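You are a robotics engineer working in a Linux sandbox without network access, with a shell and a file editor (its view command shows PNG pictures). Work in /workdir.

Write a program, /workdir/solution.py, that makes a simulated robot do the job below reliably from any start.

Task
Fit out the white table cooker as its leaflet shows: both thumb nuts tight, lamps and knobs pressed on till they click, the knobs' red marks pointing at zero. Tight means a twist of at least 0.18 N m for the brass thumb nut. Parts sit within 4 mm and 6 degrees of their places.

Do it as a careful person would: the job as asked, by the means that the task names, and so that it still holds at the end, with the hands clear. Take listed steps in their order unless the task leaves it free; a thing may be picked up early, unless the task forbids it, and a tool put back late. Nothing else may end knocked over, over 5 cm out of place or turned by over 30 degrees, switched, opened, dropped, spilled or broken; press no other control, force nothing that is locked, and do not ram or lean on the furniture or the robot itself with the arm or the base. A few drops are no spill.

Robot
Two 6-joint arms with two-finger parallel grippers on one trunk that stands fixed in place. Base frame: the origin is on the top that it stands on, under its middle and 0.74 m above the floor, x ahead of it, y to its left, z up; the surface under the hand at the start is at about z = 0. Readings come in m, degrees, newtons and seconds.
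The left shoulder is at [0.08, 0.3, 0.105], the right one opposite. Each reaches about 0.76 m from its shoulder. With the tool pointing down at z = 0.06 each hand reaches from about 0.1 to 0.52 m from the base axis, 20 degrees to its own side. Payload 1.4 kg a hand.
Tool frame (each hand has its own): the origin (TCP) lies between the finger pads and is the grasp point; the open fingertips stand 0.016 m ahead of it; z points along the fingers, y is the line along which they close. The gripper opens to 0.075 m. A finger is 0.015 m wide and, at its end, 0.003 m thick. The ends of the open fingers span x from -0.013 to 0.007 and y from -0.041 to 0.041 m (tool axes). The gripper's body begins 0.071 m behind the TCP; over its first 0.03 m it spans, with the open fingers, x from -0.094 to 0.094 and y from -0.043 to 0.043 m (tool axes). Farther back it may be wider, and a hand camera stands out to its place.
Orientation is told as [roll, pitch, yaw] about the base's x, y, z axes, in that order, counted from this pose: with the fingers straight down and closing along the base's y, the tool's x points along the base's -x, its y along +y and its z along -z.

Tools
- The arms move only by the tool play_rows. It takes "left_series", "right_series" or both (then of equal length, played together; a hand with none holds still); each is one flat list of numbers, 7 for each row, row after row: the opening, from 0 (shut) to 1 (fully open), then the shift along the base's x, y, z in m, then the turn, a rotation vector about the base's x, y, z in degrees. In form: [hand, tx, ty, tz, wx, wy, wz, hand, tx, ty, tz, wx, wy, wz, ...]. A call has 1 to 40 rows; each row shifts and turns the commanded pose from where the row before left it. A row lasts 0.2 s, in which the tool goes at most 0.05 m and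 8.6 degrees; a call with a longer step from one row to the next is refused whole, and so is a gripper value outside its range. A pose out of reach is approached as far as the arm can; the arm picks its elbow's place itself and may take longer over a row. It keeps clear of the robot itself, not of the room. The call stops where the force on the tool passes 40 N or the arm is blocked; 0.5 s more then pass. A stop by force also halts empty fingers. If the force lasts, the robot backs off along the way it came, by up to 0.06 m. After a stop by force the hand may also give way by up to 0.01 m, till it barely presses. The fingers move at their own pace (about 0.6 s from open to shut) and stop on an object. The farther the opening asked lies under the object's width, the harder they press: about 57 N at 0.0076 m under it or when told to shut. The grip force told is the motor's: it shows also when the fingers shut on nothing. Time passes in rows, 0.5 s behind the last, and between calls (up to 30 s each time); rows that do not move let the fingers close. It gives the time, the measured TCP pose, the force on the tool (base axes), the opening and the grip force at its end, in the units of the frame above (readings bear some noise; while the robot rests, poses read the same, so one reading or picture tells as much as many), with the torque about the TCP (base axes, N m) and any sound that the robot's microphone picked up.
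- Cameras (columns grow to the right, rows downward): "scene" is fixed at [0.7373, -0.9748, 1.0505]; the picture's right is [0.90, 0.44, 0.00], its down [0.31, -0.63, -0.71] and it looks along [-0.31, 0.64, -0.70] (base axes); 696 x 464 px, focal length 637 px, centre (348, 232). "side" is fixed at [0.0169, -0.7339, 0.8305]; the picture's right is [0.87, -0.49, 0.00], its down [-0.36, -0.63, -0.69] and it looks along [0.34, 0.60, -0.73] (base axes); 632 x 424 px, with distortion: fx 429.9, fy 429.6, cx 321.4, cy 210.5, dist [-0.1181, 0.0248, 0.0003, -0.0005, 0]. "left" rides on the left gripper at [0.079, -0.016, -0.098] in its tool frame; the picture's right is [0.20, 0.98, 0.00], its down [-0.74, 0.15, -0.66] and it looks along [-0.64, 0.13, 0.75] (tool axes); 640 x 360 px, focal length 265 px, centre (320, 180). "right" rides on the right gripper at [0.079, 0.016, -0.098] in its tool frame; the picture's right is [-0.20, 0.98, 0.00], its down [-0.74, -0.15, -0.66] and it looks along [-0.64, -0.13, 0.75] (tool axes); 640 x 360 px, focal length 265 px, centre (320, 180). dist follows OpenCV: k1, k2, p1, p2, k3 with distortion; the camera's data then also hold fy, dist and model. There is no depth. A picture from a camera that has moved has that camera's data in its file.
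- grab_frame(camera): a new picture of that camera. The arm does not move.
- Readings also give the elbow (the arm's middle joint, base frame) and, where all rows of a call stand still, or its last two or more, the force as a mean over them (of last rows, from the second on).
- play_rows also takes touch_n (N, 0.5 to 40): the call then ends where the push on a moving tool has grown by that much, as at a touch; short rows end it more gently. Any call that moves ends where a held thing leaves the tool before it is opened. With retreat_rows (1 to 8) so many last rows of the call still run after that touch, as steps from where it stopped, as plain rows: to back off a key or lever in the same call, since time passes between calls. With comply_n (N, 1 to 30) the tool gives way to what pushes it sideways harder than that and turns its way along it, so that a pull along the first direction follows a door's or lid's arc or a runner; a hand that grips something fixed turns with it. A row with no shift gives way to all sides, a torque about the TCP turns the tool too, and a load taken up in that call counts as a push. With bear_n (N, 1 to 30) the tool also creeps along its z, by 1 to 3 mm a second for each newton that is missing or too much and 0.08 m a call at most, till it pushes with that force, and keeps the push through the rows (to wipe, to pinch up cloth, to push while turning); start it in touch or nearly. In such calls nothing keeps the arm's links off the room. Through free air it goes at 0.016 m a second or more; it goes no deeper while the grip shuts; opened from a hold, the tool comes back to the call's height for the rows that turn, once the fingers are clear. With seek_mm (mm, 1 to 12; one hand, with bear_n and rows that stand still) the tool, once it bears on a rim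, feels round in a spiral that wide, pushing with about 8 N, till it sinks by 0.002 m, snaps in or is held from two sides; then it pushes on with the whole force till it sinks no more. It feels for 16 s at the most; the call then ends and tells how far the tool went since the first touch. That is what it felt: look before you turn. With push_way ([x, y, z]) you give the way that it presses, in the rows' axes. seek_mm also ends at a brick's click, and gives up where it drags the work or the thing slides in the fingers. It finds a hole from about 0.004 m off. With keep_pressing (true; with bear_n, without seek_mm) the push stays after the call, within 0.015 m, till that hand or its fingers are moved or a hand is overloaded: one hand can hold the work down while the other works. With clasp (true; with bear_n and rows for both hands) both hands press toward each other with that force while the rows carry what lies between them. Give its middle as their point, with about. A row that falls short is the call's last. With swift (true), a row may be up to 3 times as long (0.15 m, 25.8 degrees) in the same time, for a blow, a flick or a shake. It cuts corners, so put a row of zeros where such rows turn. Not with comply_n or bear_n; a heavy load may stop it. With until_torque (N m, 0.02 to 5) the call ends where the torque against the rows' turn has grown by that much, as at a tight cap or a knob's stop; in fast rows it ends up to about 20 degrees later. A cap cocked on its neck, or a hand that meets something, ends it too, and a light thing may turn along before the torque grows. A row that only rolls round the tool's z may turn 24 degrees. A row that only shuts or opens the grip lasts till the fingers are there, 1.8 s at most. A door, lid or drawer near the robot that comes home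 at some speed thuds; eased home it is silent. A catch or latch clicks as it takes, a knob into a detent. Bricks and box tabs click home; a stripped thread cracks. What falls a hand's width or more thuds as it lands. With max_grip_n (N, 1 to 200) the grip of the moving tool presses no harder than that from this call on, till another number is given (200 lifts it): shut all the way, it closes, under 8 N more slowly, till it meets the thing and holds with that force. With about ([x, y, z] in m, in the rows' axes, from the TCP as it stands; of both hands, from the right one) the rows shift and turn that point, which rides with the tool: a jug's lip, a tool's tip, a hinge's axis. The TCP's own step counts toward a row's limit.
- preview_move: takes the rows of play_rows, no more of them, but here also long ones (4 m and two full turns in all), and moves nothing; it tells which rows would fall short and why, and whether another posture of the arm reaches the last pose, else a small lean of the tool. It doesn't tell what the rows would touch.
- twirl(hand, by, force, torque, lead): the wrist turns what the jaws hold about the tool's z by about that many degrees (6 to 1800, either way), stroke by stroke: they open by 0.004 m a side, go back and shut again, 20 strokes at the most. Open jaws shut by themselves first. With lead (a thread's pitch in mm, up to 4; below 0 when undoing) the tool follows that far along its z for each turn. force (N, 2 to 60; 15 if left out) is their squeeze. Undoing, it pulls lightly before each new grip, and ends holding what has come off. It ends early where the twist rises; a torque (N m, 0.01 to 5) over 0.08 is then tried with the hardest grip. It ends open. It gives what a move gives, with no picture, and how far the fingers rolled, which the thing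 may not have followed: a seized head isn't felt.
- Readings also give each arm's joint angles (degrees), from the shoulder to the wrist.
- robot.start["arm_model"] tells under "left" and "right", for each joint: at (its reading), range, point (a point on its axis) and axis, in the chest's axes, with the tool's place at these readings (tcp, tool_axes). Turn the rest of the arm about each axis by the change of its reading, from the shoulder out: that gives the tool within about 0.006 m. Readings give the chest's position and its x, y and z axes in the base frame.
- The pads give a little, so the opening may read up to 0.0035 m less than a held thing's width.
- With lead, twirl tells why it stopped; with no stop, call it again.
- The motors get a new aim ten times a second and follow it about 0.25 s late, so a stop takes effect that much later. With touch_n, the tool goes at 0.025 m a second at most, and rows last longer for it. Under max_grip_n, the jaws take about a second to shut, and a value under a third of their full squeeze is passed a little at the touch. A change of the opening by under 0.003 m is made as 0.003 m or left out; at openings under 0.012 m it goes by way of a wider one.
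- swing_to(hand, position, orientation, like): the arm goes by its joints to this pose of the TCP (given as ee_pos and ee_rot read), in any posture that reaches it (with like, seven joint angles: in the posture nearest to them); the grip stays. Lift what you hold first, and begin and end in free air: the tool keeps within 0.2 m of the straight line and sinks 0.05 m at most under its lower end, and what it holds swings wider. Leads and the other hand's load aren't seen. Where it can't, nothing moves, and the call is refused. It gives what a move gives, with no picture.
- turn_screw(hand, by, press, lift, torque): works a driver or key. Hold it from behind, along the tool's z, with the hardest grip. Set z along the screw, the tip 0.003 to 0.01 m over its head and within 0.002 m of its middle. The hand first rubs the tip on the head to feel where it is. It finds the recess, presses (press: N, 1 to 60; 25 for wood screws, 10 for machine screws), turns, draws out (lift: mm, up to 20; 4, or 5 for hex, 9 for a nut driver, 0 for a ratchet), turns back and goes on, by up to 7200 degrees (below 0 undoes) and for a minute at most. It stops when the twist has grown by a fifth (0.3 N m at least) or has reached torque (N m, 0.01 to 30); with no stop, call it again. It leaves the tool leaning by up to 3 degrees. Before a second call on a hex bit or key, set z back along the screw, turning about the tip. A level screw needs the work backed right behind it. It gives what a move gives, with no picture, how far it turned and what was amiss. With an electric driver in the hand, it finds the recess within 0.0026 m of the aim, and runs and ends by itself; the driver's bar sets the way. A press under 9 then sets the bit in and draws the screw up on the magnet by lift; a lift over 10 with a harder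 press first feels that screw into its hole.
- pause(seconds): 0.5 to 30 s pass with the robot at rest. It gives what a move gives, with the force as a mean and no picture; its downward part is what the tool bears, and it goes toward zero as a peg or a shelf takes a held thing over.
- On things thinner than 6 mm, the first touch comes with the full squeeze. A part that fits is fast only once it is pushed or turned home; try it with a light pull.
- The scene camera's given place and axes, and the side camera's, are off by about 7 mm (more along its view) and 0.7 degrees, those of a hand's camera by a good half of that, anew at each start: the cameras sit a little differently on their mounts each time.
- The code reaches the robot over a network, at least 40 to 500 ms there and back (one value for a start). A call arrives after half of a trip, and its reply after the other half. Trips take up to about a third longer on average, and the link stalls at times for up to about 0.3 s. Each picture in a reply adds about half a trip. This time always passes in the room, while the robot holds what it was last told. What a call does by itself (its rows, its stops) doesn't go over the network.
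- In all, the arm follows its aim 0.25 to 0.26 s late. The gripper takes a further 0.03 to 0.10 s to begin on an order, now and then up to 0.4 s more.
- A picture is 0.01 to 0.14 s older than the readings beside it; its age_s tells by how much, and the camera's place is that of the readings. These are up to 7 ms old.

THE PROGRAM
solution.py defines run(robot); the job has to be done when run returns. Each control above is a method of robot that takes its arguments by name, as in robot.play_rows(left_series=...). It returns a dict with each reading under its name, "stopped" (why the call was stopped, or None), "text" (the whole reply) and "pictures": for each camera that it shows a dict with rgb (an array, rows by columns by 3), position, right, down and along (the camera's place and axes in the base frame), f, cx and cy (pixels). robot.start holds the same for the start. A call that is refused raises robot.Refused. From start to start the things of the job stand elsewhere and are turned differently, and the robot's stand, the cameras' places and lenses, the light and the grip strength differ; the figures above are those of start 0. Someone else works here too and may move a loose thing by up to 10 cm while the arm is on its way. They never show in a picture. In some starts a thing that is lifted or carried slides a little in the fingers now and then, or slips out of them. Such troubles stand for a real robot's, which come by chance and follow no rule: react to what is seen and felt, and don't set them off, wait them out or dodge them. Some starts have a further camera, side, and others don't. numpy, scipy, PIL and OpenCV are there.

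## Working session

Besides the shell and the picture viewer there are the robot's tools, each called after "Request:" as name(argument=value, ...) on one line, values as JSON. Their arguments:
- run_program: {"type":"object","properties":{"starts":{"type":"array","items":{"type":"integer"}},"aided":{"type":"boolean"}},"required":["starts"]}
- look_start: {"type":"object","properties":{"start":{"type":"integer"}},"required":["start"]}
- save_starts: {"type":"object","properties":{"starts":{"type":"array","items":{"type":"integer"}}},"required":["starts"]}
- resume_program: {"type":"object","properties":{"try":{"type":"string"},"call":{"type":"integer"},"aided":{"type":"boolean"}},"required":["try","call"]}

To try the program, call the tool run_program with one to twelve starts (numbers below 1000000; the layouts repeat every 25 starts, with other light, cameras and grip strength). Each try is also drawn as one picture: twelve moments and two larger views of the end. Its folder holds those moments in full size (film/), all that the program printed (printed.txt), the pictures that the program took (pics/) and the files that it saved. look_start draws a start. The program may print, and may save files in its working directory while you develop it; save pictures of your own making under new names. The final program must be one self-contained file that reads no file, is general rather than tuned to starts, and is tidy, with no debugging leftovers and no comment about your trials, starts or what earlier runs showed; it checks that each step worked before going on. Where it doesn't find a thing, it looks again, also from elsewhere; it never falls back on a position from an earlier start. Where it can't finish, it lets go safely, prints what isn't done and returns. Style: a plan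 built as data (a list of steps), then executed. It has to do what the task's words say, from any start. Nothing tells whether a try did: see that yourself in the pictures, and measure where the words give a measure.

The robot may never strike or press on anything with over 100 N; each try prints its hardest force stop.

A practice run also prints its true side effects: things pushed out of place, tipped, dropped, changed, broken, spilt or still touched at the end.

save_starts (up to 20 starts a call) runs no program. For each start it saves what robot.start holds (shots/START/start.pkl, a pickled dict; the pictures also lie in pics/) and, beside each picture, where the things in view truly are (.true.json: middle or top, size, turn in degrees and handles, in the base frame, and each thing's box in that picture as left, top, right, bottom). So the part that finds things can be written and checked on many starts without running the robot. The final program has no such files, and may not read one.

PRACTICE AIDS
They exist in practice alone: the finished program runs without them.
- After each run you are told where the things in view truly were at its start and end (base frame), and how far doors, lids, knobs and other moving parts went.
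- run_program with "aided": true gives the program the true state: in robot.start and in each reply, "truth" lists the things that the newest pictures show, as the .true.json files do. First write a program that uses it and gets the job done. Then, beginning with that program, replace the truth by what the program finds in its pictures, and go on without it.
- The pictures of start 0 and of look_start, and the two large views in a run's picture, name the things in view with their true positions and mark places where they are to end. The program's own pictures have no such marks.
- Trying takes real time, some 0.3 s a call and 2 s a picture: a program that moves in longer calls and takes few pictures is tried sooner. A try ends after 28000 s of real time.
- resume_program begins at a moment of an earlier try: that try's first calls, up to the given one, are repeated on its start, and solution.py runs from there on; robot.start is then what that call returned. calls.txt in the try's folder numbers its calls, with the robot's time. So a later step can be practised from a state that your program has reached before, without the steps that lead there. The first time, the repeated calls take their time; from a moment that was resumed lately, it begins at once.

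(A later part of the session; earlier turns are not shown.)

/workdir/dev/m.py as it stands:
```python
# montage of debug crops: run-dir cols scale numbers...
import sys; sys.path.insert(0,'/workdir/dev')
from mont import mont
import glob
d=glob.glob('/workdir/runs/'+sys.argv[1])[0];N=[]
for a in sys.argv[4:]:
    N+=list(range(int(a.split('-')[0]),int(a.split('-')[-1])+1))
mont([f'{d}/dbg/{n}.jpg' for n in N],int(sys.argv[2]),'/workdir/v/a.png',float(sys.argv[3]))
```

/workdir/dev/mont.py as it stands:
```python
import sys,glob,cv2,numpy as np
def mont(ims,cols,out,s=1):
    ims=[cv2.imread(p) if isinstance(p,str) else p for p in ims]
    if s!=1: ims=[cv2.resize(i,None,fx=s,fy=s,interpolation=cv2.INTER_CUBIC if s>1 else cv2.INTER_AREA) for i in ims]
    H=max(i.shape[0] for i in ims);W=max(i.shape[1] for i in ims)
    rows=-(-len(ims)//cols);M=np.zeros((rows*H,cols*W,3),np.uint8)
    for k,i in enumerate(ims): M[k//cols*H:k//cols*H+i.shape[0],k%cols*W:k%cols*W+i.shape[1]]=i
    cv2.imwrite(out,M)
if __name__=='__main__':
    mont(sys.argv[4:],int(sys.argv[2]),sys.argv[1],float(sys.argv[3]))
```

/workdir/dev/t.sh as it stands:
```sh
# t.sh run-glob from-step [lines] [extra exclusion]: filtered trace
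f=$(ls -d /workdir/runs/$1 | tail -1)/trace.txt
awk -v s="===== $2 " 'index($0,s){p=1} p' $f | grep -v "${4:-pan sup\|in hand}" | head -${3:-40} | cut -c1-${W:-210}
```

```bash
cd /workdir; W=190 sh dev/t.sh 022_start105 20 45 "pan sup"; echo; W=190 sh dev/t.sh 022_start101 20 36 "pan sup"; python3 dev/m.py 022_start104 5 2 156-170
```

```text
 571 ===== 20 fit orange lamp try 1 t 1283 real 2710
 578 inspect orange lamp (np.float64(0.61), '[-1.3 -0.8 -0.0 | 101.3 7.0 20.5]', array([ 0.266, -0.944,  0.196])) ['#141', '#142', '#143']
 578 plan orange lamp ['-9.00 right', '-9.00 left', '0.66 right'] tilt 4
 580 track orange lamp sup 0.71/0.71 n 73 mean 3.0 merit 1.02 moved [1.6 -0.1 0.0 | 0.0 0.0 1.0] #144
 581 grip off [-2.8 0.2 -4.5 | 0.0 -0.7 -0.0]
 583 grip off [3.1 0.1 3.7 | 0.1 0.8 -0.0]
 585 grip off [-0.3 0.3 4.2 | -0.1 -0.1 -0.0]
 586 TROUBLE the fingers do not get down round the orange lamp 
 586 ===== 20 fit orange lamp try 2 t 1317 real 2743
 592 inspect orange lamp (np.float64(0.74), '[-1.8 0.6 2.5 | -4.2 4.5 -1.8]', array([ 0.334, -0.936,  0.113])) ['#145', '#146', '#147']
 592 plan orange lamp ['-9.00 right', '-9.00 left', '0.66 right'] tilt 8
 594 track orange lamp sup 0.71/0.75 n 66 mean 2.8 merit 1.03 moved [0.3 -0.3 0.0 | 0.0 0.0 1.4] #148
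 595 grip off [-0.6 2.0 -2.0 | -0.1 -0.6 -0.4]
 597 grip off [0.3 1.9 0.8 | -0.0 -0.0 -0.2]
 598 width 14.7 of 15.0 force 30 [0.6 0.9 2.7 | 0.1 0.2 -0.3]
 600 track orange lamp sup 0.77/0.79 n 41 mean 2.6 merit 1.04 moved [0.6 0.5 0.2 | 0.2 -0.3 -1.1] #149
 600 in hand 1 [-0.7 0.4 -0.2 | -0.0 -0.3 1.1]
 600 goal quality -12.56
 600 stopover 0.9186138608143255 [ 0.324 -0.314  0.012]
 605 track orange lamp sup 0.77/0.80 n 75 mean 3.0 merit 1.09 moved [-1.6 3.0 0.0 | 0.0 -0.0 -0.8] #150
 605 plan orange lamp ['0.36 right', '-9.00 left', '0.66 right'] tilt 4
 607 track orange lamp sup 0.86/0.86 n 72 mean 3.3 merit 1.19 moved [0.4 -1.3 0.0 | 0.0 -0.0 0.2] #151
 608 grip off [-1.2 0.7 0.6 | 0.0 -0.2 0.0]
 609 width 14.7 of 15.0 force 26 [-1.0 0.4 1.5 | 0.1 -0.1 0.0]
 611 track orange lamp sup 0.87/0.88 n 47 mean 3.6 merit 1.23 moved [0.1 -0.1 1.7 | 2.2 -0.4 -0.3] #152
 611 in hand 1 [-0.0 0.1 -1.7 | -0.1 2.3 0.3]
 611 goal quality -11.66
 611 stopover 0.907806242963297 [ 0.324 -0.314  0.012]
 616 track orange lamp sup 0.85/0.86 n 76 mean 3.4 merit 1.18 moved [-0.9 1.2 0.0 | 0.0 -0.0 0.9] #153
 616 plan orange lamp ['0.36 right', '-9.00 left', '0.66 right'] tilt 4
 618 track orange lamp sup 0.86/0.86 n 67 mean 3.3 merit 1.19 moved [0.1 -0.7 0.0 | 0.0 -0.0 0.1] #154
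 619 grip off [-1.5 0.7 0.3 | -0.1 -0.1 0.3]
 620 width 14.7 of 15.0 force 26 [-1.2 0.2 1.3 | 0.2 0.0 0.2]
 622 track orange lamp sup 0.89/0.89 n 47 mean 3.8 merit 1.26 moved [0.3 0.1 1.9 | 2.8 -0.4 -0.7] #155
 622 in hand 1 [0.2 0.3 -1.9 | -0.0 2.8 0.7]
 622 goal quality -11.69
 622 stopover 0.9943593854828121 [ 0.324 -0.314  0.012]
 627 track orange lamp sup 0.30/0.86 n 76 mean 3.5 merit 1.19 moved [-1.9 2.9 0.0 | 0.0 -0.0 1.0] #156
 627 plan orange lamp ['0.36 right', '-9.00 left', '0.66 right'] tilt 4
 629 track orange lamp sup 0.86/0.86 n 75 mean 3.4 merit 1.20 moved [0.2 -1.4 0.0 | 0.0 -0.0 -0.4] #157
 630 grip off [0.6 0.2 -0.2 | -0.1 -0.1 -0.3]
 631 width 14.7 of 15.0 force 26 [1.0 -0.4 0.8 | 0.1 0.2 -0.2]
 633 track orange lamp sup 0.79/0.85 n 45 mean 3.4 merit 1.16 moved [-0.1 -0.7 2.4 | 3.0 -0.5 -0.1] #158
 633 in hand 1 [-0.5 0.0 -2.5 | -0.0 3.1 0.0]
 633 goal quality -11.7

 893 ===== 20 fit orange lamp try 1 t 1908 real 3728
 906 rescan [ 0.411 -0.301] missing [] ['#201', '#202', '#203', '#204', '#205', '#206']
 912 inspect orange lamp (np.float64(0.68), '[-0.6 -0.5 -0.0 | 0.7 -0.0 -1.9]', array([ 0.98 , -0.023,  0.196])) ['#207', '#208', '#209']
 912 plan orange lamp ['-9.00 right', '-9.00 left', '0.66 right'] tilt 11
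 914 track orange lamp sup 0.73/0.75 n 65 mean 2.2 merit 0.96 moved [-0.9 1.1 -0.0 | 0.0 0.0 -1.5] #210
 915 grip off [2.7 -0.2 0.5 | 0.1 0.1 -0.2]
 917 grip off [-0.4 0.1 -2.4 | 0.2 -0.0 -0.0]
 919 grip off [-2.4 1.0 -2.2 | -0.2 -0.2 -0.0]
 920 TROUBLE the fingers do not get down round the orange lamp 
 920 ===== 20 fit orange lamp try 2 t 1962 real 3791
 926 inspect orange lamp (np.float64(0.67), '[0.9 -1.0 0.1 | -0.5 0.0 1.7]', array([ 0.98 , -0.015,  0.196])) ['#211', '#212', '#213']
 926 plan orange lamp ['-9.00 right', '-9.00 left', '0.65 right'] tilt 11
 928 track orange lamp sup 0.77/0.78 n 59 mean 2.5 merit 1.02 moved [-0.6 0.8 -0.0 | 0.0 0.0 -1.7] #214
 929 grip off [-1.1 0.8 -0.6 | -0.0 -0.2 0.2]
 930 width 14.8 of 15.0 force 28 [-0.3 -0.1 1.2 | 0.0 -0.1 0.3]
 932 track orange lamp sup 0.78/0.78 n 50 mean 3.2 merit 1.09 moved [-1.2 -0.3 0.9 | 0.2 2.9 1.3] #215
 932 in hand 1 [1.0 -0.4 -1.1 | -0.2 2.9 -1.2]
 932 goal quality -12.84
 932 stopover 1.0 [ 0.412 -0.28   0.011]
 937 track orange lamp sup 0.10/0.78 n 79 mean 2.3 merit 0.93 moved [-5.2 -4.0 0.1 | 0.0 -0.0 -6.6] #216
 937 plan orange lamp ['0.58 right', '-9.00 left', '0.66 right'] tilt 4
 939 track orange lamp sup 0.84/0.83 n 80 mean 3.1 merit 1.14 moved [0.1 0.8 -0.0 | 0.0 -0.0 0.5] #217
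 940 grip off [-0.2 -0.3 0.6 | 0.3 0.0 -0.0]
 941 width 14.8 of 15.0 force 27 [-0.1 -1.6 1.2 | 0.7 0.2 -0.0]
 943 track orange lamp sup 0.90/0.90 n 59 mean 3.4 merit 1.23 moved [1.3 1.4 1.4 | 2.9 -0.4 -2.7] #218
 943 in hand 1 [1.8 0.9 -1.3 | 0.2 2.9 2.7]
 943 goal quality -11.68
 943 stopover 1.0 [ 0.412 -0.28   0.011]
 948 track orange lamp sup 0.48/0.81 n 91 mean 2.8 merit 1.06 moved [-2.0 -2.1 0.0 | 0.0 -0.0 -5.2] #219
 948 plan orange lamp ['0.62 right', '-9.00 left', '0.66 right'] tilt 4
 950 track orange lamp sup 0.84/0.85 n 83 mean 3.0 merit 1.15 moved [-0.0 0.8 -0.0 | 0.0 -0.0 -1.7] #220
 951 grip off [-1.1 -0.7 -0.0 | 0.1 -0.1 0.0]
 952 width 14.3 of 15.0 force 28 [-1.2 -0.5 1.8 | 0.1 0.1 0.1]
 954 track orange lamp sup 0.90/0.90 n 50 mean 3.6 merit 1.24 moved [0.0 2.3 1.4 | 3.0 -1.2 1.9] #221
 954 in hand 1 [2.3 -0.7 -1.3 | -0.2 3.2 -2.0]
 954 goal quality -11.71
```

View /workdir/v/a.png

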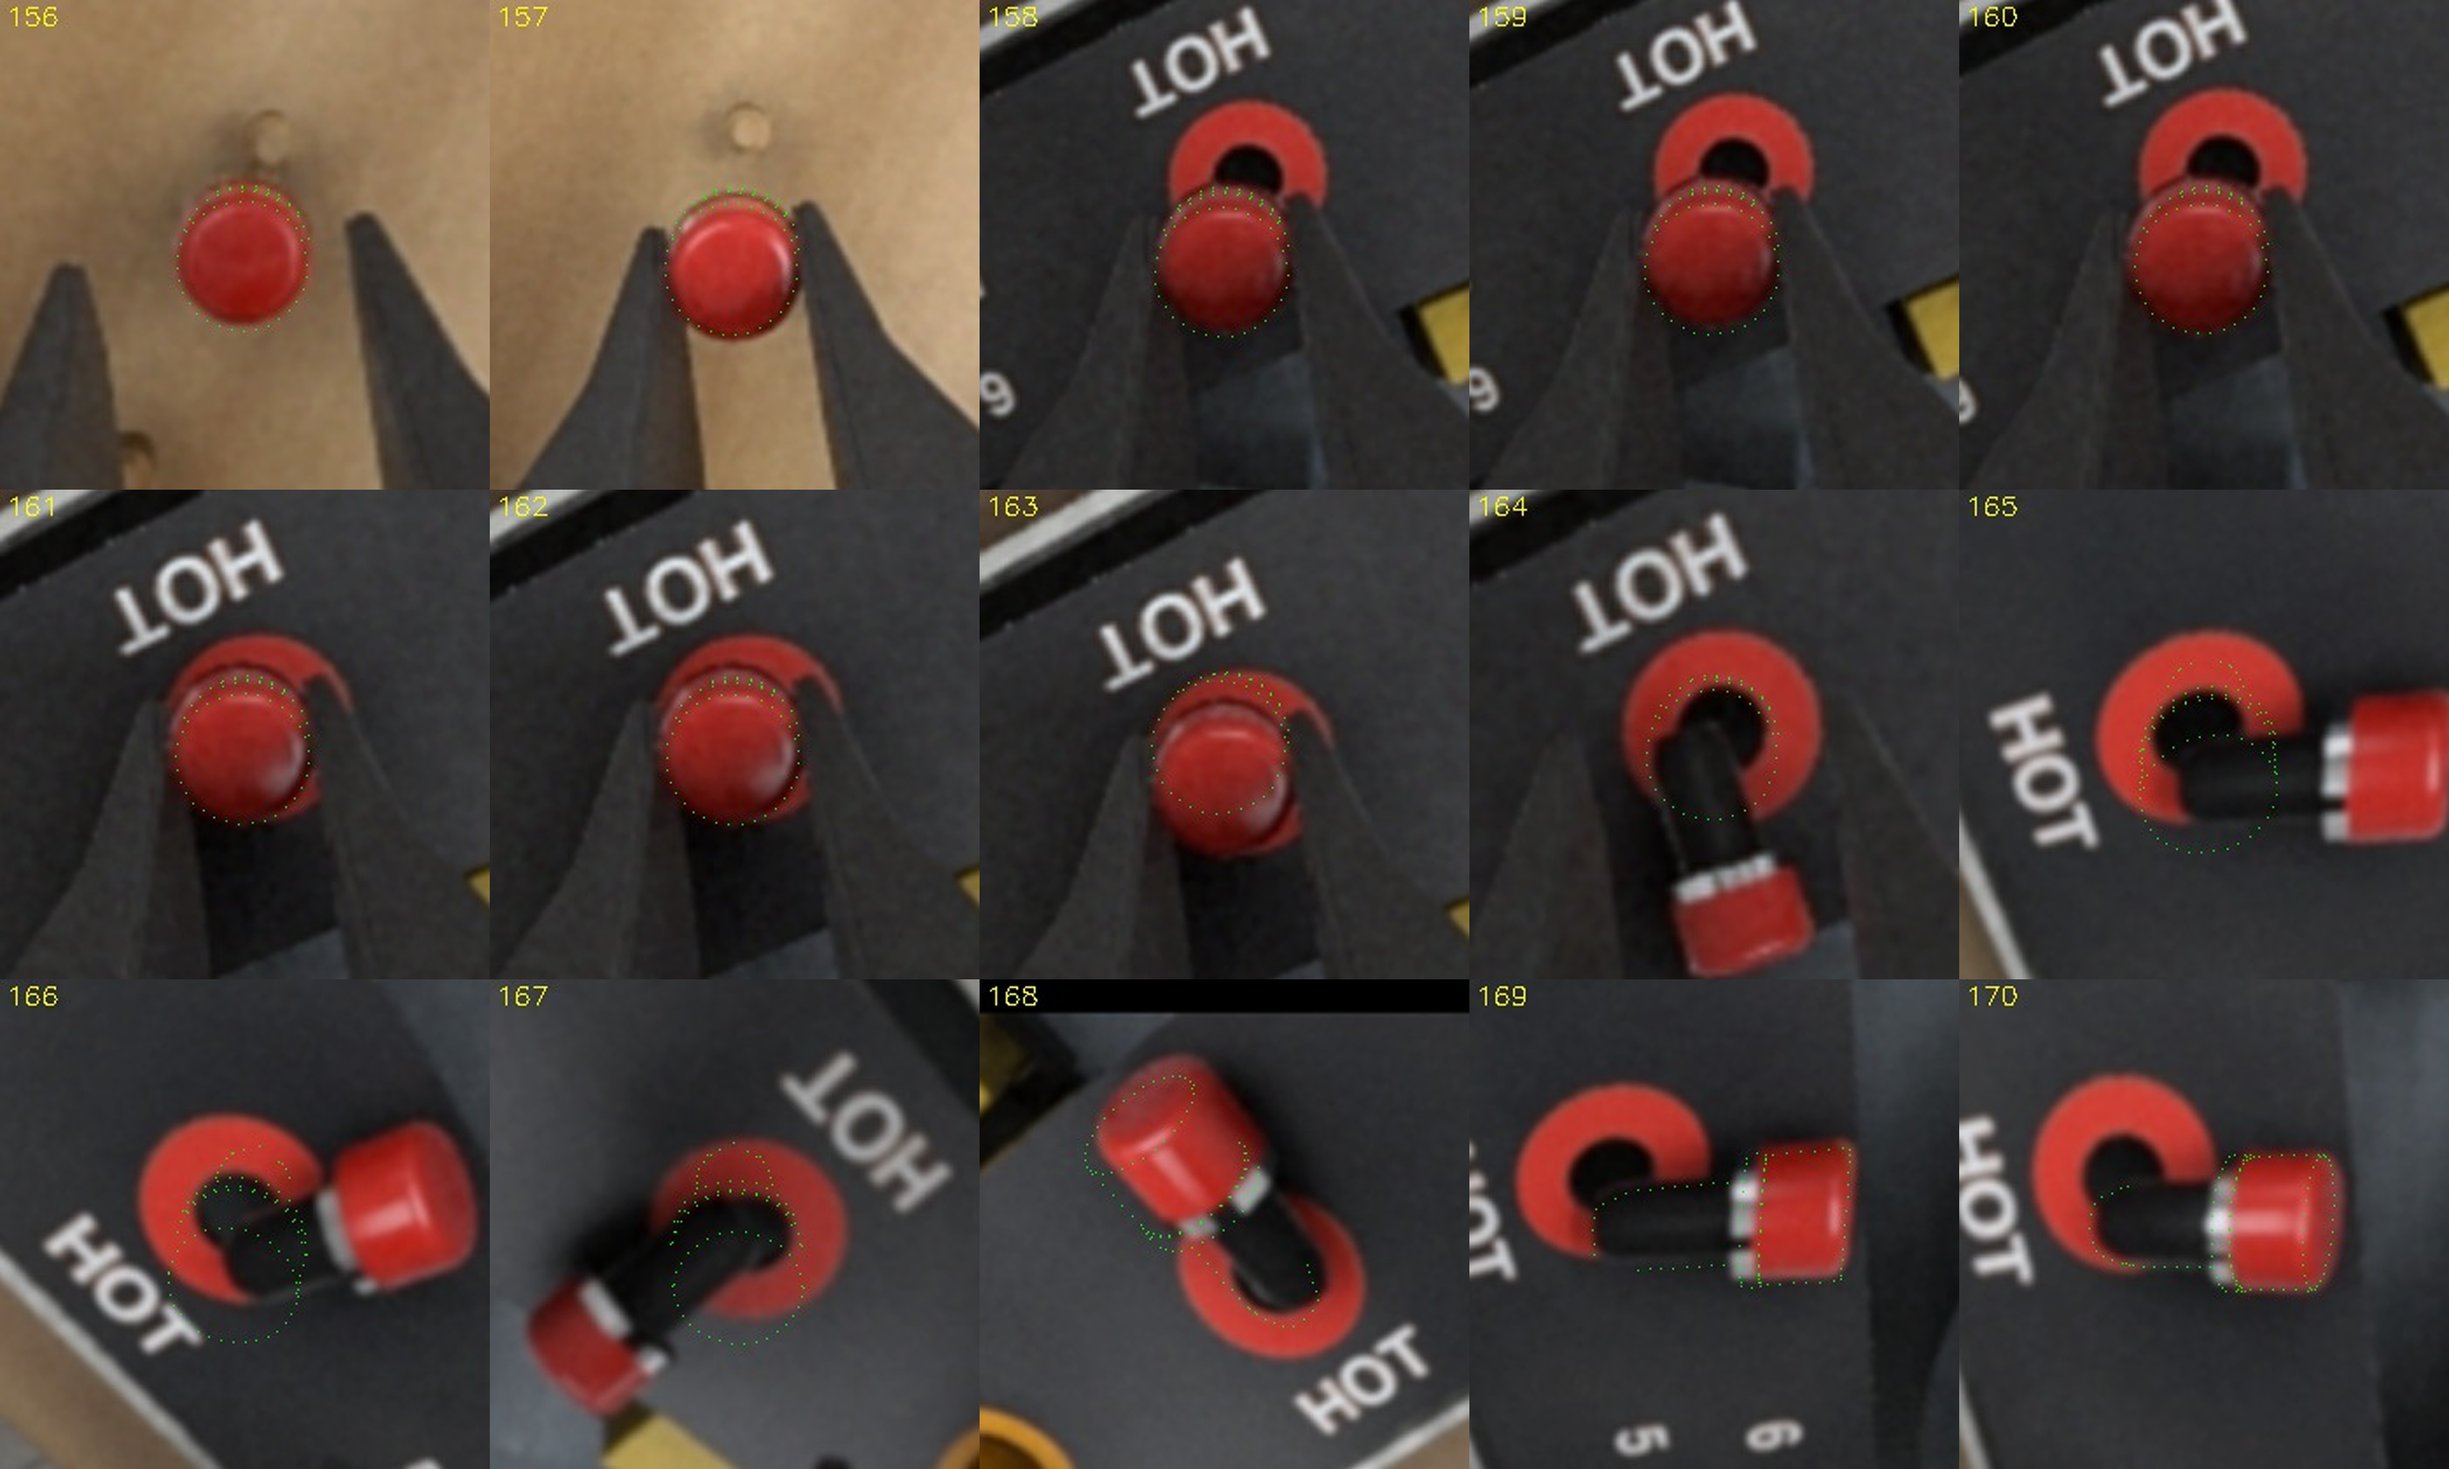

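```bash
cd /workdir; for s in 100 101 102 103 104 105 106 107 108; do echo "#### $s"; awk '/=====/{st=$3} /TROUBLE/{print st, $0}' runs/022_start$s/trace.txt | grep -v "cannot be held" | cut -c1-120; done
```

```text
#### 100
8  285 TROUBLE the part does not go into its place 
14  447 TROUBLE the thumb nut was not where it had been 
14  468 TROUBLE the fingers do not get down round the thumb nut 
16  534 TROUBLE the nut still turns 
16  569 TROUBLE the nut still turns 
#### 101
2  228 TROUBLE the part does not go into its place 
6  394 TROUBLE the left arm was stopped: stopped in row 5 (left hand): the held thing left the tool; the commanded pose 
9  568 TROUBLE the left arm was stopped: stopped in row 5 (left hand): the held thing left the tool; the commanded pose 
11  632 TROUBLE the fingers do not get down round the element 
20  920 TROUBLE the fingers do not get down round the orange lamp 
#### 102
2  121 TROUBLE the fingers do not get down round the support spring 
6  237 TROUBLE the left arm was stopped: stopped in row 3 (left hand): the held thing left the tool; the commanded pose 
8  327 TROUBLE the fingers do not get down round the energy regulator 
8  443 TROUBLE the part does not go into its place 
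16  657 TROUBLE the nut still turns 
16  693 TROUBLE the nut still turns 
#### 103
4  187 TROUBLE the support spring was not where it had been 
5  216 TROUBLE the fingers do not get down round the support spring 
19  662 TROUBLE the nut still turns 
19  701 TROUBLE the nut still turns 
#### 104
2  109 TROUBLE the fingers do not get down round the support spring 
5  236 TROUBLE the fingers do not get down round the support spring 
5  254 TROUBLE the support spring was not where it had been 
7  345 TROUBLE the fingers do not get down round the terminal block 
11  450 TROUBLE the fingers do not get down round the element 
12  475 TROUBLE the fingers do not get down round the element 
22  768 TROUBLE the red lamp does not sit in its place 
#### 105
8  242 TROUBLE the part does not go into its place 
20  586 TROUBLE the fingers do not get down round the orange lamp 
#### 106
6  259 TROUBLE the left arm was stopped: stopped in row 3 (left hand): the held thing left the tool; the commanded pose 
9  350 TROUBLE the fingers do not get down round the energy regulator 
9  364 TROUBLE the fingers do not get down round the energy regulator 
#### 107
2  136 TROUBLE the support spring was not where it had been 
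2  154 TROUBLE the support spring was not where it had been 
16  608 TROUBLE the nut still turns 
19  749 TROUBLE the nut still turns 
20  801 TROUBLE the orange lamp was not where it had been 
24  892 TROUBLE the knob lay otherwise than it had seemed 
#### 108
8  433 TROUBLE the part does not go into its place 
```

```bash
cd /workdir; W=170 sh dev/t.sh 022_start108 8 75 "pan sup\|marks\|track"
```

```text
 291 ===== 8 fit right regulator try 1 t 648 real 1636
 291 plan energy regulator ['-9.00 right', '1.03 left'] tilt 38
 294 grip off [1.3 -0.5 -1.2 | 0.1 0.4 -0.3]
 295 width 41.5 of 42.0 force 30 [1.3 -0.3 -1.1 | 0.1 0.3 -0.3]
 297 in hand 1 [1.2 -0.1 -0.5 | 0.3 -0.3 0.3]
 297 goal quality 1.2
 299 in hand 1 [0.6 0.2 0.3 | -0.2 0.0 -0.1]
 303 dab 0 hover [ 1.1 -1.4  5.8] aim [0. 0.] landed [ 1.2 -0.4  0.8] [-0.1  0.1  0.1] [-0.1, 2.6, 2.3]
 304 in hand 1 [0.6 0.2 0.3 | -0.4 0.1 -0.1]
 304 seen [-0.2 -1.0 6.5 | 0.1 0.3 0.1] high 6.6 early 0 
 307 dab 1 hover [-1.2 -0.7  5.7] aim [0.   0.25] landed [0.  1.  0.8] [ 0.4 -0.1  0.3] [-0.1, 0.6, 2.9]
 311 dab 2 hover [ 0.3  0.  10.7] aim [0.25 0.  ] landed [-1.8 -0.4  0.6] [ 0.3 -0.1 -0.1] [-1.3, 0.6, 2.2]
 314 dab 3 hover [-1.1 -1.   6.9] aim [0.5 0. ] landed [ 0.1  0.3 -1.8] [ 0.2 -0.5  0.1] [-0.7, 1.0, -0.3]
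 317 dab 4 hover [ 1.6 -0.9  8.8] aim [ 1.   -0.25] landed [ 0.3 -1.3  0.4] [-0.3 -0.8  0.1] [-0.6, -0.1, 2.8]
 321 dab 5 hover [ 0.8 -2.4 10.1] aim [1.25 0.  ] landed [1.6 0.6 0.3] [ 0.1 -1.2  0.1] [-0.8, 1.4, 2.3]
 324 dab 6 hover [2.2 0.5 6.3] aim [-0.75  0.5 ] landed [-0.3  0.3  0.7] [-0.1 -0.6 -0. ] [-0.7, 0.3, 2.4]
 325 in hand 1 [0.6 0.3 0.3 | -0.5 0.2 -0.1]
 325 seen [-0.4 0.1 6.9 | 0.0 -0.4 -0.0] high 7.0 early 0 
 328 dab 7 hover [-0.  -0.3  5.6] aim [ 1.25 -0.75] landed [ 2.  -0.6  0.8] [-0.1 -0.8  0. ] [0.0, -0.8, 2.2]
 331 dab 8 hover [ 2.  -1.1  8.7] aim [-0.75  1.5 ] landed [-0.7  0.7  1. ] [ 0.1 -0.2  0.2] [-2.2, 0.6, 2.0]
 335 dab 9 hover [-0.3 -0.2  6.8] aim [0.5  1.75] landed [0.8 1.2 0.7] [ 0.7 -0.4  0.1] [-1.2, 0.3, 3.0]
 338 dab 10 hover [1.2 0.4 5.8] aim [ 0.75 -1.  ] landed [ 0.9 -0.5  0.4] [ 0.2 -0.3  0.2] [-1.5, 1.5, 2.6]
 342 dab 11 hover [ 2.6 -2.6 11.4] aim [-1.25  1.5 ] landed [-0.8  0.9  0.8] [0.5 0.3 0.1] [-0.3, -0.4, 1.3]
 345 dab 12 hover [0.4 0.  5.3] aim [-1.25 -1.25] landed [-0.2 -3.3  0.9] [-0.   0.6  0.1] [-2.2, 2.2, 1.1]
 346 in hand 1 [0.7 0.1 0.5 | -0.1 -0.7 0.2]
 346 seen [-0.8 -3.9 6.8 | -0.2 -0.3 -0.4] high 7.0 early 0 
 350 dab 13 hover [-2.5 -1.4  5.8] aim [0.5 1.5] landed [-0.6  1.   0.6] [ 1.1 -0.7 -0.1] [0.1, -0.1, 1.5]
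 354 dab 14 hover [ 0.9 -1.4 10.1] aim [1.25 1.25] landed [ 2.2 -1.1  0.7] [ 1.4 -1.  -0.1] [-2.0, 3.8, 1.0]
 359 dab 15 hover [ 1.8 -0.2  7.5] aim [1.25 1.25] landed [ 1.3 -0.4  1. ] [ 0.3 -0.2 -0. ] [-0.9, -0.7, 2.1]
 362 dab 16 hover [ 1.9 -0.7  8. ] aim [1.  1.5] landed [ 1.1 -0.6  1.2] [ 0.5  0.2 -0.1] [-0.2, 0.9, 1.6]
 366 dab 17 hover [2.  0.  5.7] aim [1.  1.5] landed [ 2.5 -0.4  0.4] [ 0.4 -0.1 -0.1] [-2.7, 2.6, 1.8]
 370 dab 18 hover [1.8 0.9 7.3] aim [1.  1.5] landed [1.  1.3 0.8] [ 0.3  0.2 -0. ] [-1.4, 0.7, 1.6]
 371 in hand 1 [0.5 0.2 0.3 | -0.3 -0.2 0.0]
 371 seen [2.8 2.9 6.8 | 0.4 0.5 0.4] high 7.1 early 0 
 374 dab 19 hover [3.3 0.1 6.8] aim [-0.5 -0.5] landed [-0.8  1.4  0.2] [0.  1.1 0.2] [-1.9, 1.9, 1.6]
 377 dab 20 hover [0.5 0.  6. ] aim [-0.5 -0.5] landed [ 0.  -0.6  0.9] [0.2 1.4 0. ] [-2.1, 2.2, 1.8]
 381 dab 21 hover [ 0.6 -1.3  7.1] aim [-1.  -0.5] landed [-1.1  0.9  0. ] [0.6 1.9 0.2] [-0.9, 0.9, 2.3]
 385 dab 22 hover [-1.5  0.1  9.5] aim [-1.   -0.75] landed [-0.7  1.2  0.8] [ 0.2 -0.1  0.2] [-1.8, 2.3, 0.5]
 388 dab 23 hover [-0.4 -0.5 10.2] aim [-0.75 -1.  ] landed [-2.6  1.   0.5] [0.1 0.5 0.2] [-2.2, 3.1, 1.5]
 391 dab 24 hover [-1.5 -1.2 10. ] aim [-0.75 -1.  ] landed [-0.5 -1.   0.8] [-0.2  0.2  0.3] [-0.1, 0.0, 0.6]
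 392 in hand 1 [0.7 0.1 0.2 | -0.2 -1.0 0.1]
 392 seen [-1.6 -1.9 6.4 | -0.1 -0.5 0.1] high 6.6 early 0 
 395 dab 25 hover [-1.5 -3.8 10.3] aim [ 0.25 -0.75] landed [-0.2 -0.9  1. ] [ 0.5 -0.8  0.1] [0.0, -0.1, 1.0]
 398 dab 26 hover [ 0.1 -2.1  6. ] aim [ 1.25 -1.75] landed [ 1.  -3.3  0.5] [ 0.5 -0.8  0.2] [-3.0, 1.8, 0.5]
 401 dab 27 hover [ 3.  -4.6  7. ] aim [ 1.25 -1.5 ] landed [-0.  -2.3  0.9] [ 0.8 -0.4 -0. ] [-0.6, -0.9, 0.8]
 404 dab 28 hover [ 1.6 -4.9 10. ] aim [ 1.25 -1.25] landed [ 1.   0.1 -2.3] [ 1.9 -0.4  0.1] [-0.2, 0.9, -0.5]
 407 dab 29 hover [ 3.9 -4.3 15.3] aim [ 1.5 -1.5] landed [ 2.3 -2.1  1.5] [ 1.8 -0.5  0.1] [0.1, 0.6, 0.1]
 411 dab 30 hover [-3.4 -0.1  7.1] aim [-1.    2.25] landed [-1.4  1.8  0.5] [ 0.5 -0.5  0.2] [-1.5, 2.2, -0.6]
 412 in hand 1 [0.5 0.2 0.4 | -0.3 -1.1 0.1]
 412 seen [-0.2 2.8 6.7 | 0.5 -0.6 0.3] high 7.1 early 0 
 415 dab 31 hover [0.3 1.6 8.5] aim [-1.25 -0.75] landed [-2.   0.4  0.6] [0.3 0.1 0.2] [-1.4, 2.5, 0.0]
 415 stopover 1.0 [ 0.35  -0.066  0.008]
 427 inspect energy regulator (np.float64(0.75), '[-0.5 0.2 -0.6 | -0.1 0.2 -0.3]', array([ 0.001, -0.001,  1.   ])) ['#75', '#76', '#77']
 433 rescan [ 0.448 -0.105] missing [] ['#78', '#79', '#80']
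 433 TROUBLE the part does not go into its place 
 433 ===== 8 fit right regulator try 2 t 884 real 1936
 433 plan energy regulator ['1.50 right', '1.03 left'] tilt 0
 436 grip off [-0.3 -0.1 0.3 | 0.0 -0.1 0.2]
 437 width 33.8 of 34.0 force 31 [0.1 -0.9 1.5 | 0.1 -0.1 0.1]
 439 in hand 1 [0.4 -0.1 -0.0 | -0.0 -0.0 -0.0]
 439 goal quality 1.5
 441 in hand 1 [0.3 -0.1 -0.1 | 0.3 -0.7 0.0]
 443 dab 0 hover [1.  1.1 8.1] aim [0. 0.] landed [-0.2  0.3 -0.2] [-0.   0.1  0.2] [-0.1, 0.9, 4.1]
 444 in hand 1 [-0.4 0.0 0.1 | -0.1 -1.5 -0.1]
 444 seen [-0.6 0.3 6.0 | 0.8 0.5 0.3] high 6.4 early 0 
 447 dab 1 hover [-0.4  1.2  8.2] aim [ 0.5  -0.25] landed [-0.9 -0.8 -0.4] [-0.   0.2  0. ] [-2.0, -0.5, 2.8]
 450 dab 2 hover [ 1.4  0.8 12.8] aim [0.75 0.  ] landed [ 1.  -0.7  1. ] [-0.  -0.4 -0.1] [0.2, 0.3, 2.6]
 453 dab 3 hover [ 1.7 -0.1  8.6] aim [0.5  0.75] landed [0.9 0.9 0.7] [ 0.3 -0.4  0.1] [-1.6, -1.1, 2.2]
 456 dab 4 hover [1.6 1.8 8.9] aim [-0.25  0.5 ] landed [-1.3  0.2 -0.3] [-0.3 -0.1  0.1] [-2.6, -1.4, 2.1]
 459 dab 5 hover [ 0.6  1.6 12.3] aim [ 0.25 -0.5 ] landed [ 0.6 -1.1  0.7] [-0.9 -0.8 -0.1] [-1.8, -0.7, 3.0]
 462 dab 6 hover [ 1.4 -0.6  8.6] aim [0. 1.] landed [-0.3  0.9 -0.2] [-0.3 -0.7  0.1] [-1.9, -0.8, 2.4]
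 463 in hand 1 [-0.6 0.0 0.1 | -0.1 -1.8 -0.1]
 463 seen [0.3 0.3 5.8 | 0.0 -0.7 -0.0] high 6.0 early 0 
 466 dab 7 hover [ 1.1  1.9 10.4] aim [-0.75  1.  ] landed [-0.6  1.1 -5.6] [-0.1 -0.2  0.2] [-0.4, -0.1, 3.6]
 468 in hand 1 [-0.1 -0.0 -0.2 | 0.0 -1.4 -0.1]
```

```bash
cd /workdir; W=150 sh dev/t.sh 022_start100 15 100 "pan sup\|marks\|track"
```

```text
 498 ===== 15 run down right thumb nut try 1 t 1027 real 2068
 501 straddle right 250 tilt 0 [-0.6 1.7 -0.4 | -0.1 -0.2 0.2]
 503 stroke 0 [-0.04, 0.05, 0.04] [2.4, -0.7, 3.1] grip 14.3 [0.1 0.7 -1.1 | 0.4 -0.2 0.4]
 507 STOP the right arm was stopped: stopped in row 8 (right hand): the torque grew by the amount asked; the commanded pose is now the measured one [0
 509 ===== 16 tighten right thumb nut try 1 t 1069 real 2142
 514 straddle right 250 tilt 0 [-0.1 -0.1 1.1 | -0.1 0.1 0.0]
 516 twist [-1.1 0.1 -0.4 | -0.0 0.2 -3.1] [0.06, 0.15, 0.05] 0.0231
 517 twist [-0.8 -0.4 -0.3 | 0.0 -0.0 -7.4] [-0.03, 0.11, 0.08] 0.0231
 518 twist [-1.1 -0.4 -0.2 | -0.0 0.1 -11.4] [0.08, 0.0, 0.04] 0.0231
 519 twist [-0.9 -0.4 -0.2 | -0.0 0.1 -15.3] [-0.02, 0.02, 0.03] 0.0231
 520 twist [-1.2 -0.4 -0.3 | -0.1 0.2 -19.8] [0.07, 0.06, 0.06] 0.0231
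 521 twist [-0.8 -0.2 -0.2 | 0.1 0.1 -23.4] [-0.04, 0.03, 0.04] 0.0231
 522 twist [-0.6 -0.2 -0.1 | -0.1 0.0 -27.8] [-0.01, -0.02, 0.03] 0.0231
 523 twist [-0.9 -0.1 -0.2 | -0.0 -0.0 -31.3] [0.04, 0.1, 0.04] 0.0231
 524 twist [-1.2 -0.1 -0.1 | -0.1 0.4 -35.8] [-0.05, -0.05, 0.07] 0.0231
 525 twist [-0.1 -0.4 -0.6 | -0.1 -0.1 -39.2] [0.06, 0.07, 0.07] 0.0231
 526 twist [-0.7 -0.3 -0.5 | 0.1 0.1 -43.5] [-0.12, 0.07, 0.05] 0.0231
 527 twist [-0.3 -0.4 -0.3 | -0.0 0.1 -47.9] [-0.03, -0.02, 0.03] 0.0231
 528 twist [-0.1 -0.2 -0.4 | -0.0 0.1 -51.9] [0.01, -0.03, 0.05] 0.0231
 529 twist [-0.7 -0.5 -0.5 | -0.2 0.1 -55.7] [0.03, -0.02, 0.03] 0.0231
 530 twist [-0.2 -0.1 -0.4 | 0.0 -0.0 -59.7] [0.04, 0.22, 0.06] 0.0231
 531 twist [-0.1 -0.2 -0.6 | -0.0 -0.1 -63.7] [-0.02, 0.04, 0.03] 0.0231
 534 TROUBLE the nut still turns 
 534 ===== 15 run down right thumb nut try 2 t 1102 real 2220
 537 straddle right 250 tilt 0 [0.8 0.1 1.4 | 0.2 -0.3 -0.1]
 539 stroke 0 [0.06, -0.06, 0.04] [0.2, -0.7, 2.0] grip 14.9 [0.4 -0.3 -2.7 | -0.1 0.3 0.2]
 543 STOP the right arm was stopped: stopped in row 35 (right hand): the torque grew by the amount asked; the commanded pose is now the measured one [
 545 ===== 16 tighten right thumb nut try 2 t 1144 real 2304
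 549 straddle right 250 tilt 0 [0.4 0.4 0.5 | -0.1 0.2 0.1]
 551 twist [-1.5 0.8 -0.5 | -0.1 0.3 -3.6] [0.12, -0.13, 0.04] 0.0244
 552 twist [-1.0 -0.1 -0.5 | -0.1 -0.0 -7.6] [0.02, 0.1, 0.03] 0.0244
 553 twist [-1.0 -0.2 -0.5 | -0.0 0.1 -11.6] [-0.05, -0.02, 0.02] 0.0244
 554 twist [-1.0 -0.5 -0.4 | -0.2 -0.1 -15.7] [0.07, -0.05, 0.02] 0.0244
 555 twist [-0.9 -0.2 -0.3 | -0.1 -0.1 -19.3] [-0.03, -0.06, 0.04] 0.0244
 556 twist [-0.9 -0.0 -0.5 | -0.0 -0.1 -23.9] [-0.02, 0.06, 0.07] 0.0244
 557 twist [-0.8 -0.0 -0.4 | 0.0 -0.1 -27.6] [-0.05, 0.06, 0.02] 0.0244
 558 twist [-0.7 -0.1 -0.4 | 0.2 -0.2 -31.3] [-0.06, 0.02, 0.03] 0.0242
 559 twist [-0.5 -0.1 -0.2 | -0.2 -0.2 -35.7] [0.02, -0.04, 0.02] 0.0242
 560 twist [-0.5 0.0 -0.5 | -0.1 -0.2 -39.7] [-0.05, -0.03, 0.06] 0.0242
 561 twist [-0.5 0.2 -0.4 | -0.2 -0.1 -43.8] [-0.07, -0.1, 0.04] 0.0242
 562 twist [-0.7 -0.0 -0.5 | -0.2 -0.2 -47.6] [-0.06, 0.04, 0.05] 0.0242
 563 twist [-0.8 -0.1 -0.5 | -0.2 -0.3 -51.4] [0.01, 0.08, 0.03] 0.0242
 564 twist [-0.8 -0.1 -0.5 | -0.3 -0.2 -55.8] [-0.14, -0.14, 0.01] 0.0242
 565 twist [-0.7 0.0 -0.5 | -0.3 -0.1 -59.7] [-0.03, -0.04, 0.02] 0.0242
 566 twist [0.1 0.4 -0.4 | -0.1 -0.5 -63.7] [-0.01, 0.1, 0.0] 0.0242
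 569 TROUBLE the nut still turns 
 569 ===== 15 run down right thumb nut try 3 t 1182 real 2377
 572 straddle right 250 tilt 0 [0.1 0.3 1.9 | 0.1 -0.3 -0.1]
 574 stroke 0 [0.0, -0.01, 0.04] [1.9, -0.9, 2.2] grip 12.0 [0.8 -1.3 -0.9 | -0.1 -0.1 0.1]
 578 stroke 1 [0.02, -0.18, 0.04] [-0.6, -1.5, 1.7] grip 14.9 [0.0 -2.9 -3.1 | -0.6 0.1 -0.0]
 582 stroke 2 [-0.05, -0.05, 0.02] [1.2, -0.6, 1.4] grip 13.1 [0.4 -1.9 -2.8 | -0.4 -0.3 0.1]
 586 stroke 3 [-0.01, 0.01, 0.06] [1.2, 0.9, 2.8] grip 9.4 [0.5 -1.3 -2.5 | -0.4 -0.3 0.0]
 590 stroke 4 [-0.04, -0.05, 0.05] [0.5, -1.4, 2.5] grip 12.0 [0.3 -1.8 -2.1 | -0.3 0.3 0.0]
 594 STOP the right arm was stopped: stopped in row 27 (right hand): the held thing left the tool; the commanded pose is now the measured one [0.0, 0.
 596 ===== 16 tighten right thumb nut try 3 t 1302 real 2595
 600 straddle right 250 tilt 0 [-1.2 -0.0 1.3 | -0.1 -0.3 0.4]
 602 twist [-0.8 -0.1 -0.4 | -0.2 0.3 -2.1] [0.12, 0.08, 0.2] 0.0233
 603 twist [-0.7 -0.3 -0.5 | -0.2 0.4 -6.1] [-0.02, -0.22, 0.29] 0.0233
 604 twist [-0.6 -0.3 -0.4 | -0.3 0.4 -9.6] [-0.18, -0.18, 0.32] 0.0233
 605 twist [-0.7 -0.1 -0.4 | -0.3 0.5 -13.1] [-0.14, -0.2, 0.32] 0.0233
 606 twist [-0.2 -0.0 -0.4 | -0.4 0.4 -16.8] [0.06, 0.19, 0.46] 0.0233
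 607 twist [-0.3 -0.0 -0.5 | -0.3 0.4 -19.9] [-0.11, 0.08, 0.51] 0.0233
 616 CHECK right thumb nut [-0.2 0.8 0.3 | -0.0 0.0 0.7]
 616 CHECK right thumb nut [-0.2 0.3 -0.4 | 0.0 0.0 0.7]
 616 CHECK right thumb nut [-0.3 0.3 -0.0 | 0.0 -0.0 2.1]
 616 ===== 17 fit left thumb nut try 1 t 1336 real 2658
 616 plan thumb nut ['0.44 right', '1.46 left'] tilt 0
 620 grip off [-1.3 1.1 1.0 | -0.3 0.3 -0.1]
 621 width 24.4 of 26.0 force 28 [-1.5 1.2 1.0 | -0.3 0.4 -0.2]
 623 in hand 1 [0.3 -0.0 1.4 | 0.1 3.2 0.2]
 623 goal quality 1.49
 625 in hand 1 [0.6 -0.4 1.1 | 0.5 4.3 -0.3]
 628 dab 0 hover [0.2 1.1 7.9] aim [0. 0.] landed [-0.9  0.5 -6. ] [-0.2  0.8  0.2] [-0.5, 0.0, -0.7]
 630 in hand 1 [-0.5 0.1 -0.2 | -0.0 -2.1 -0.3]
 630 seen [-0.8 0.5 2.5 | 5.5 -3.6 -0.1] high 4.0 early 0 IN
 633 CHECK left thumb nut [-0.1 0.2 -0.5 | -0.0 0.0 -0.5]
 633 ===== 18 run down left thumb nut try 1 t 1365 real 2703
 636 straddle left 245 tilt 0 [0.1 -0.6 2.2 | -0.1 -0.3 -0.1]
 638 stroke 0 [0.05, 0.07, -0.01] [1.2, -1.3, 2.3] grip 13.4 [-0.4 -0.1 -0.7 | -0.2 -0.3 0.3]
 642 stroke 1 [0.0, -0.01, 0.06] [0.5, -1.6, 2.6] grip 10.4 [-1.7 -0.9 -2.8 | -0.2 0.2 0.0]
 646 stroke 2 [0.04, -0.08, 0.03] [0.5, 0.0, 1.0] grip 14.0 [-1.6 -0.9 -2.3 | -0.3 0.2 -0.1]
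 650 stroke 3 [-0.02, -0.04, 0.04] [0.5, -1.9, 2.6] grip 15.4 [-2.0 -1.4 -2.0 | -0.3 0.2 0.2]
 654 stroke 4 [0.02, 0.07, 0.04] [1.1, -1.0, 2.1] grip 15.9 [-0.4 -0.1 -2.4 | -0.2 -0.1 -0.2]
 658 stroke 5 [0.06, 0.13, 0.02] [0.7, -1.4, 1.6] grip 15.4 [-2.3 -1.3 -1.9 | -0.5 -0.2 -0.5]
 662 stroke 6 [0.1, 0.04, 0.04] [2.2, -1.6, 1.4] grip 16.5 [-0.6 -0.4 -3.2 | -0.4 -0.0 -0.2]
 666 stroke 7 [0.1, 0.08, 0.02] [1.8, -1.6, 1.4] grip 15.5 [-2.1 -1.2 -2.2 | -0.5 -0.1 -0.3]
 670 stroke 8 [0.01, 0.05, -0.02] [1.6, -1.4, 1.4] grip 15.6 [-0.4 -0.2 -1.8 | -0.5 -0.5 -0.2]
 674 STOP the left arm was stopped: stopped in row 19 (left hand): the torque grew by the amount asked; the commanded pose is now the measured one [-0
 676 ===== 19 tighten left thumb nut try 1 t 1563 real 3112
 680 straddle left 245 tilt 0 [0.2 -1.5 4.1 | -0.5 -0.6 0.4]
 682 twist [0.4 0.5 0.1 | -0.1 0.0 -2.0] [0.1, 0.12, 0.16] 0.0233
 683 twist [-0.0 0.5 0.1 | -0.0 0.0 -6.1] [-0.05, 0.05, 0.2] 0.0233
 684 twist [0.2 0.4 0.0 | 0.0 0.2 -9.6] [-0.18, -0.07, 0.29] 0.0233
 685 twist [0.2 0.2 0.4 | -0.1 0.3 -13.4] [-0.1, 0.03, 0.36] 0.0233
 686 twist [-0.0 0.2 0.1 | -0.1 0.3 -16.8] [-0.18, -0.22, 0.47] 0.0233
 687 twist [-0.2 0.5 0.1 | -0.0 0.4 -20.6] [-0.01, 0.12, 0.43] 0.0233
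 688 twist [-0.0 0.1 0.1 | -0.1 0.3 -23.7] [0.1, 0.11, 0.56] 0.0233
 697 CHECK left thumb nut [-0.1 -0.1 -0.2 | 0.0 -0.0 -0.5]
 697 CHECK left thumb nut [0.2 -0.0 -0.7 | -0.0 0.1 -0.6]
 697 CHECK left thumb nut [-0.2 0.3 -0.5 | 0.0 0.0 0.4]
```

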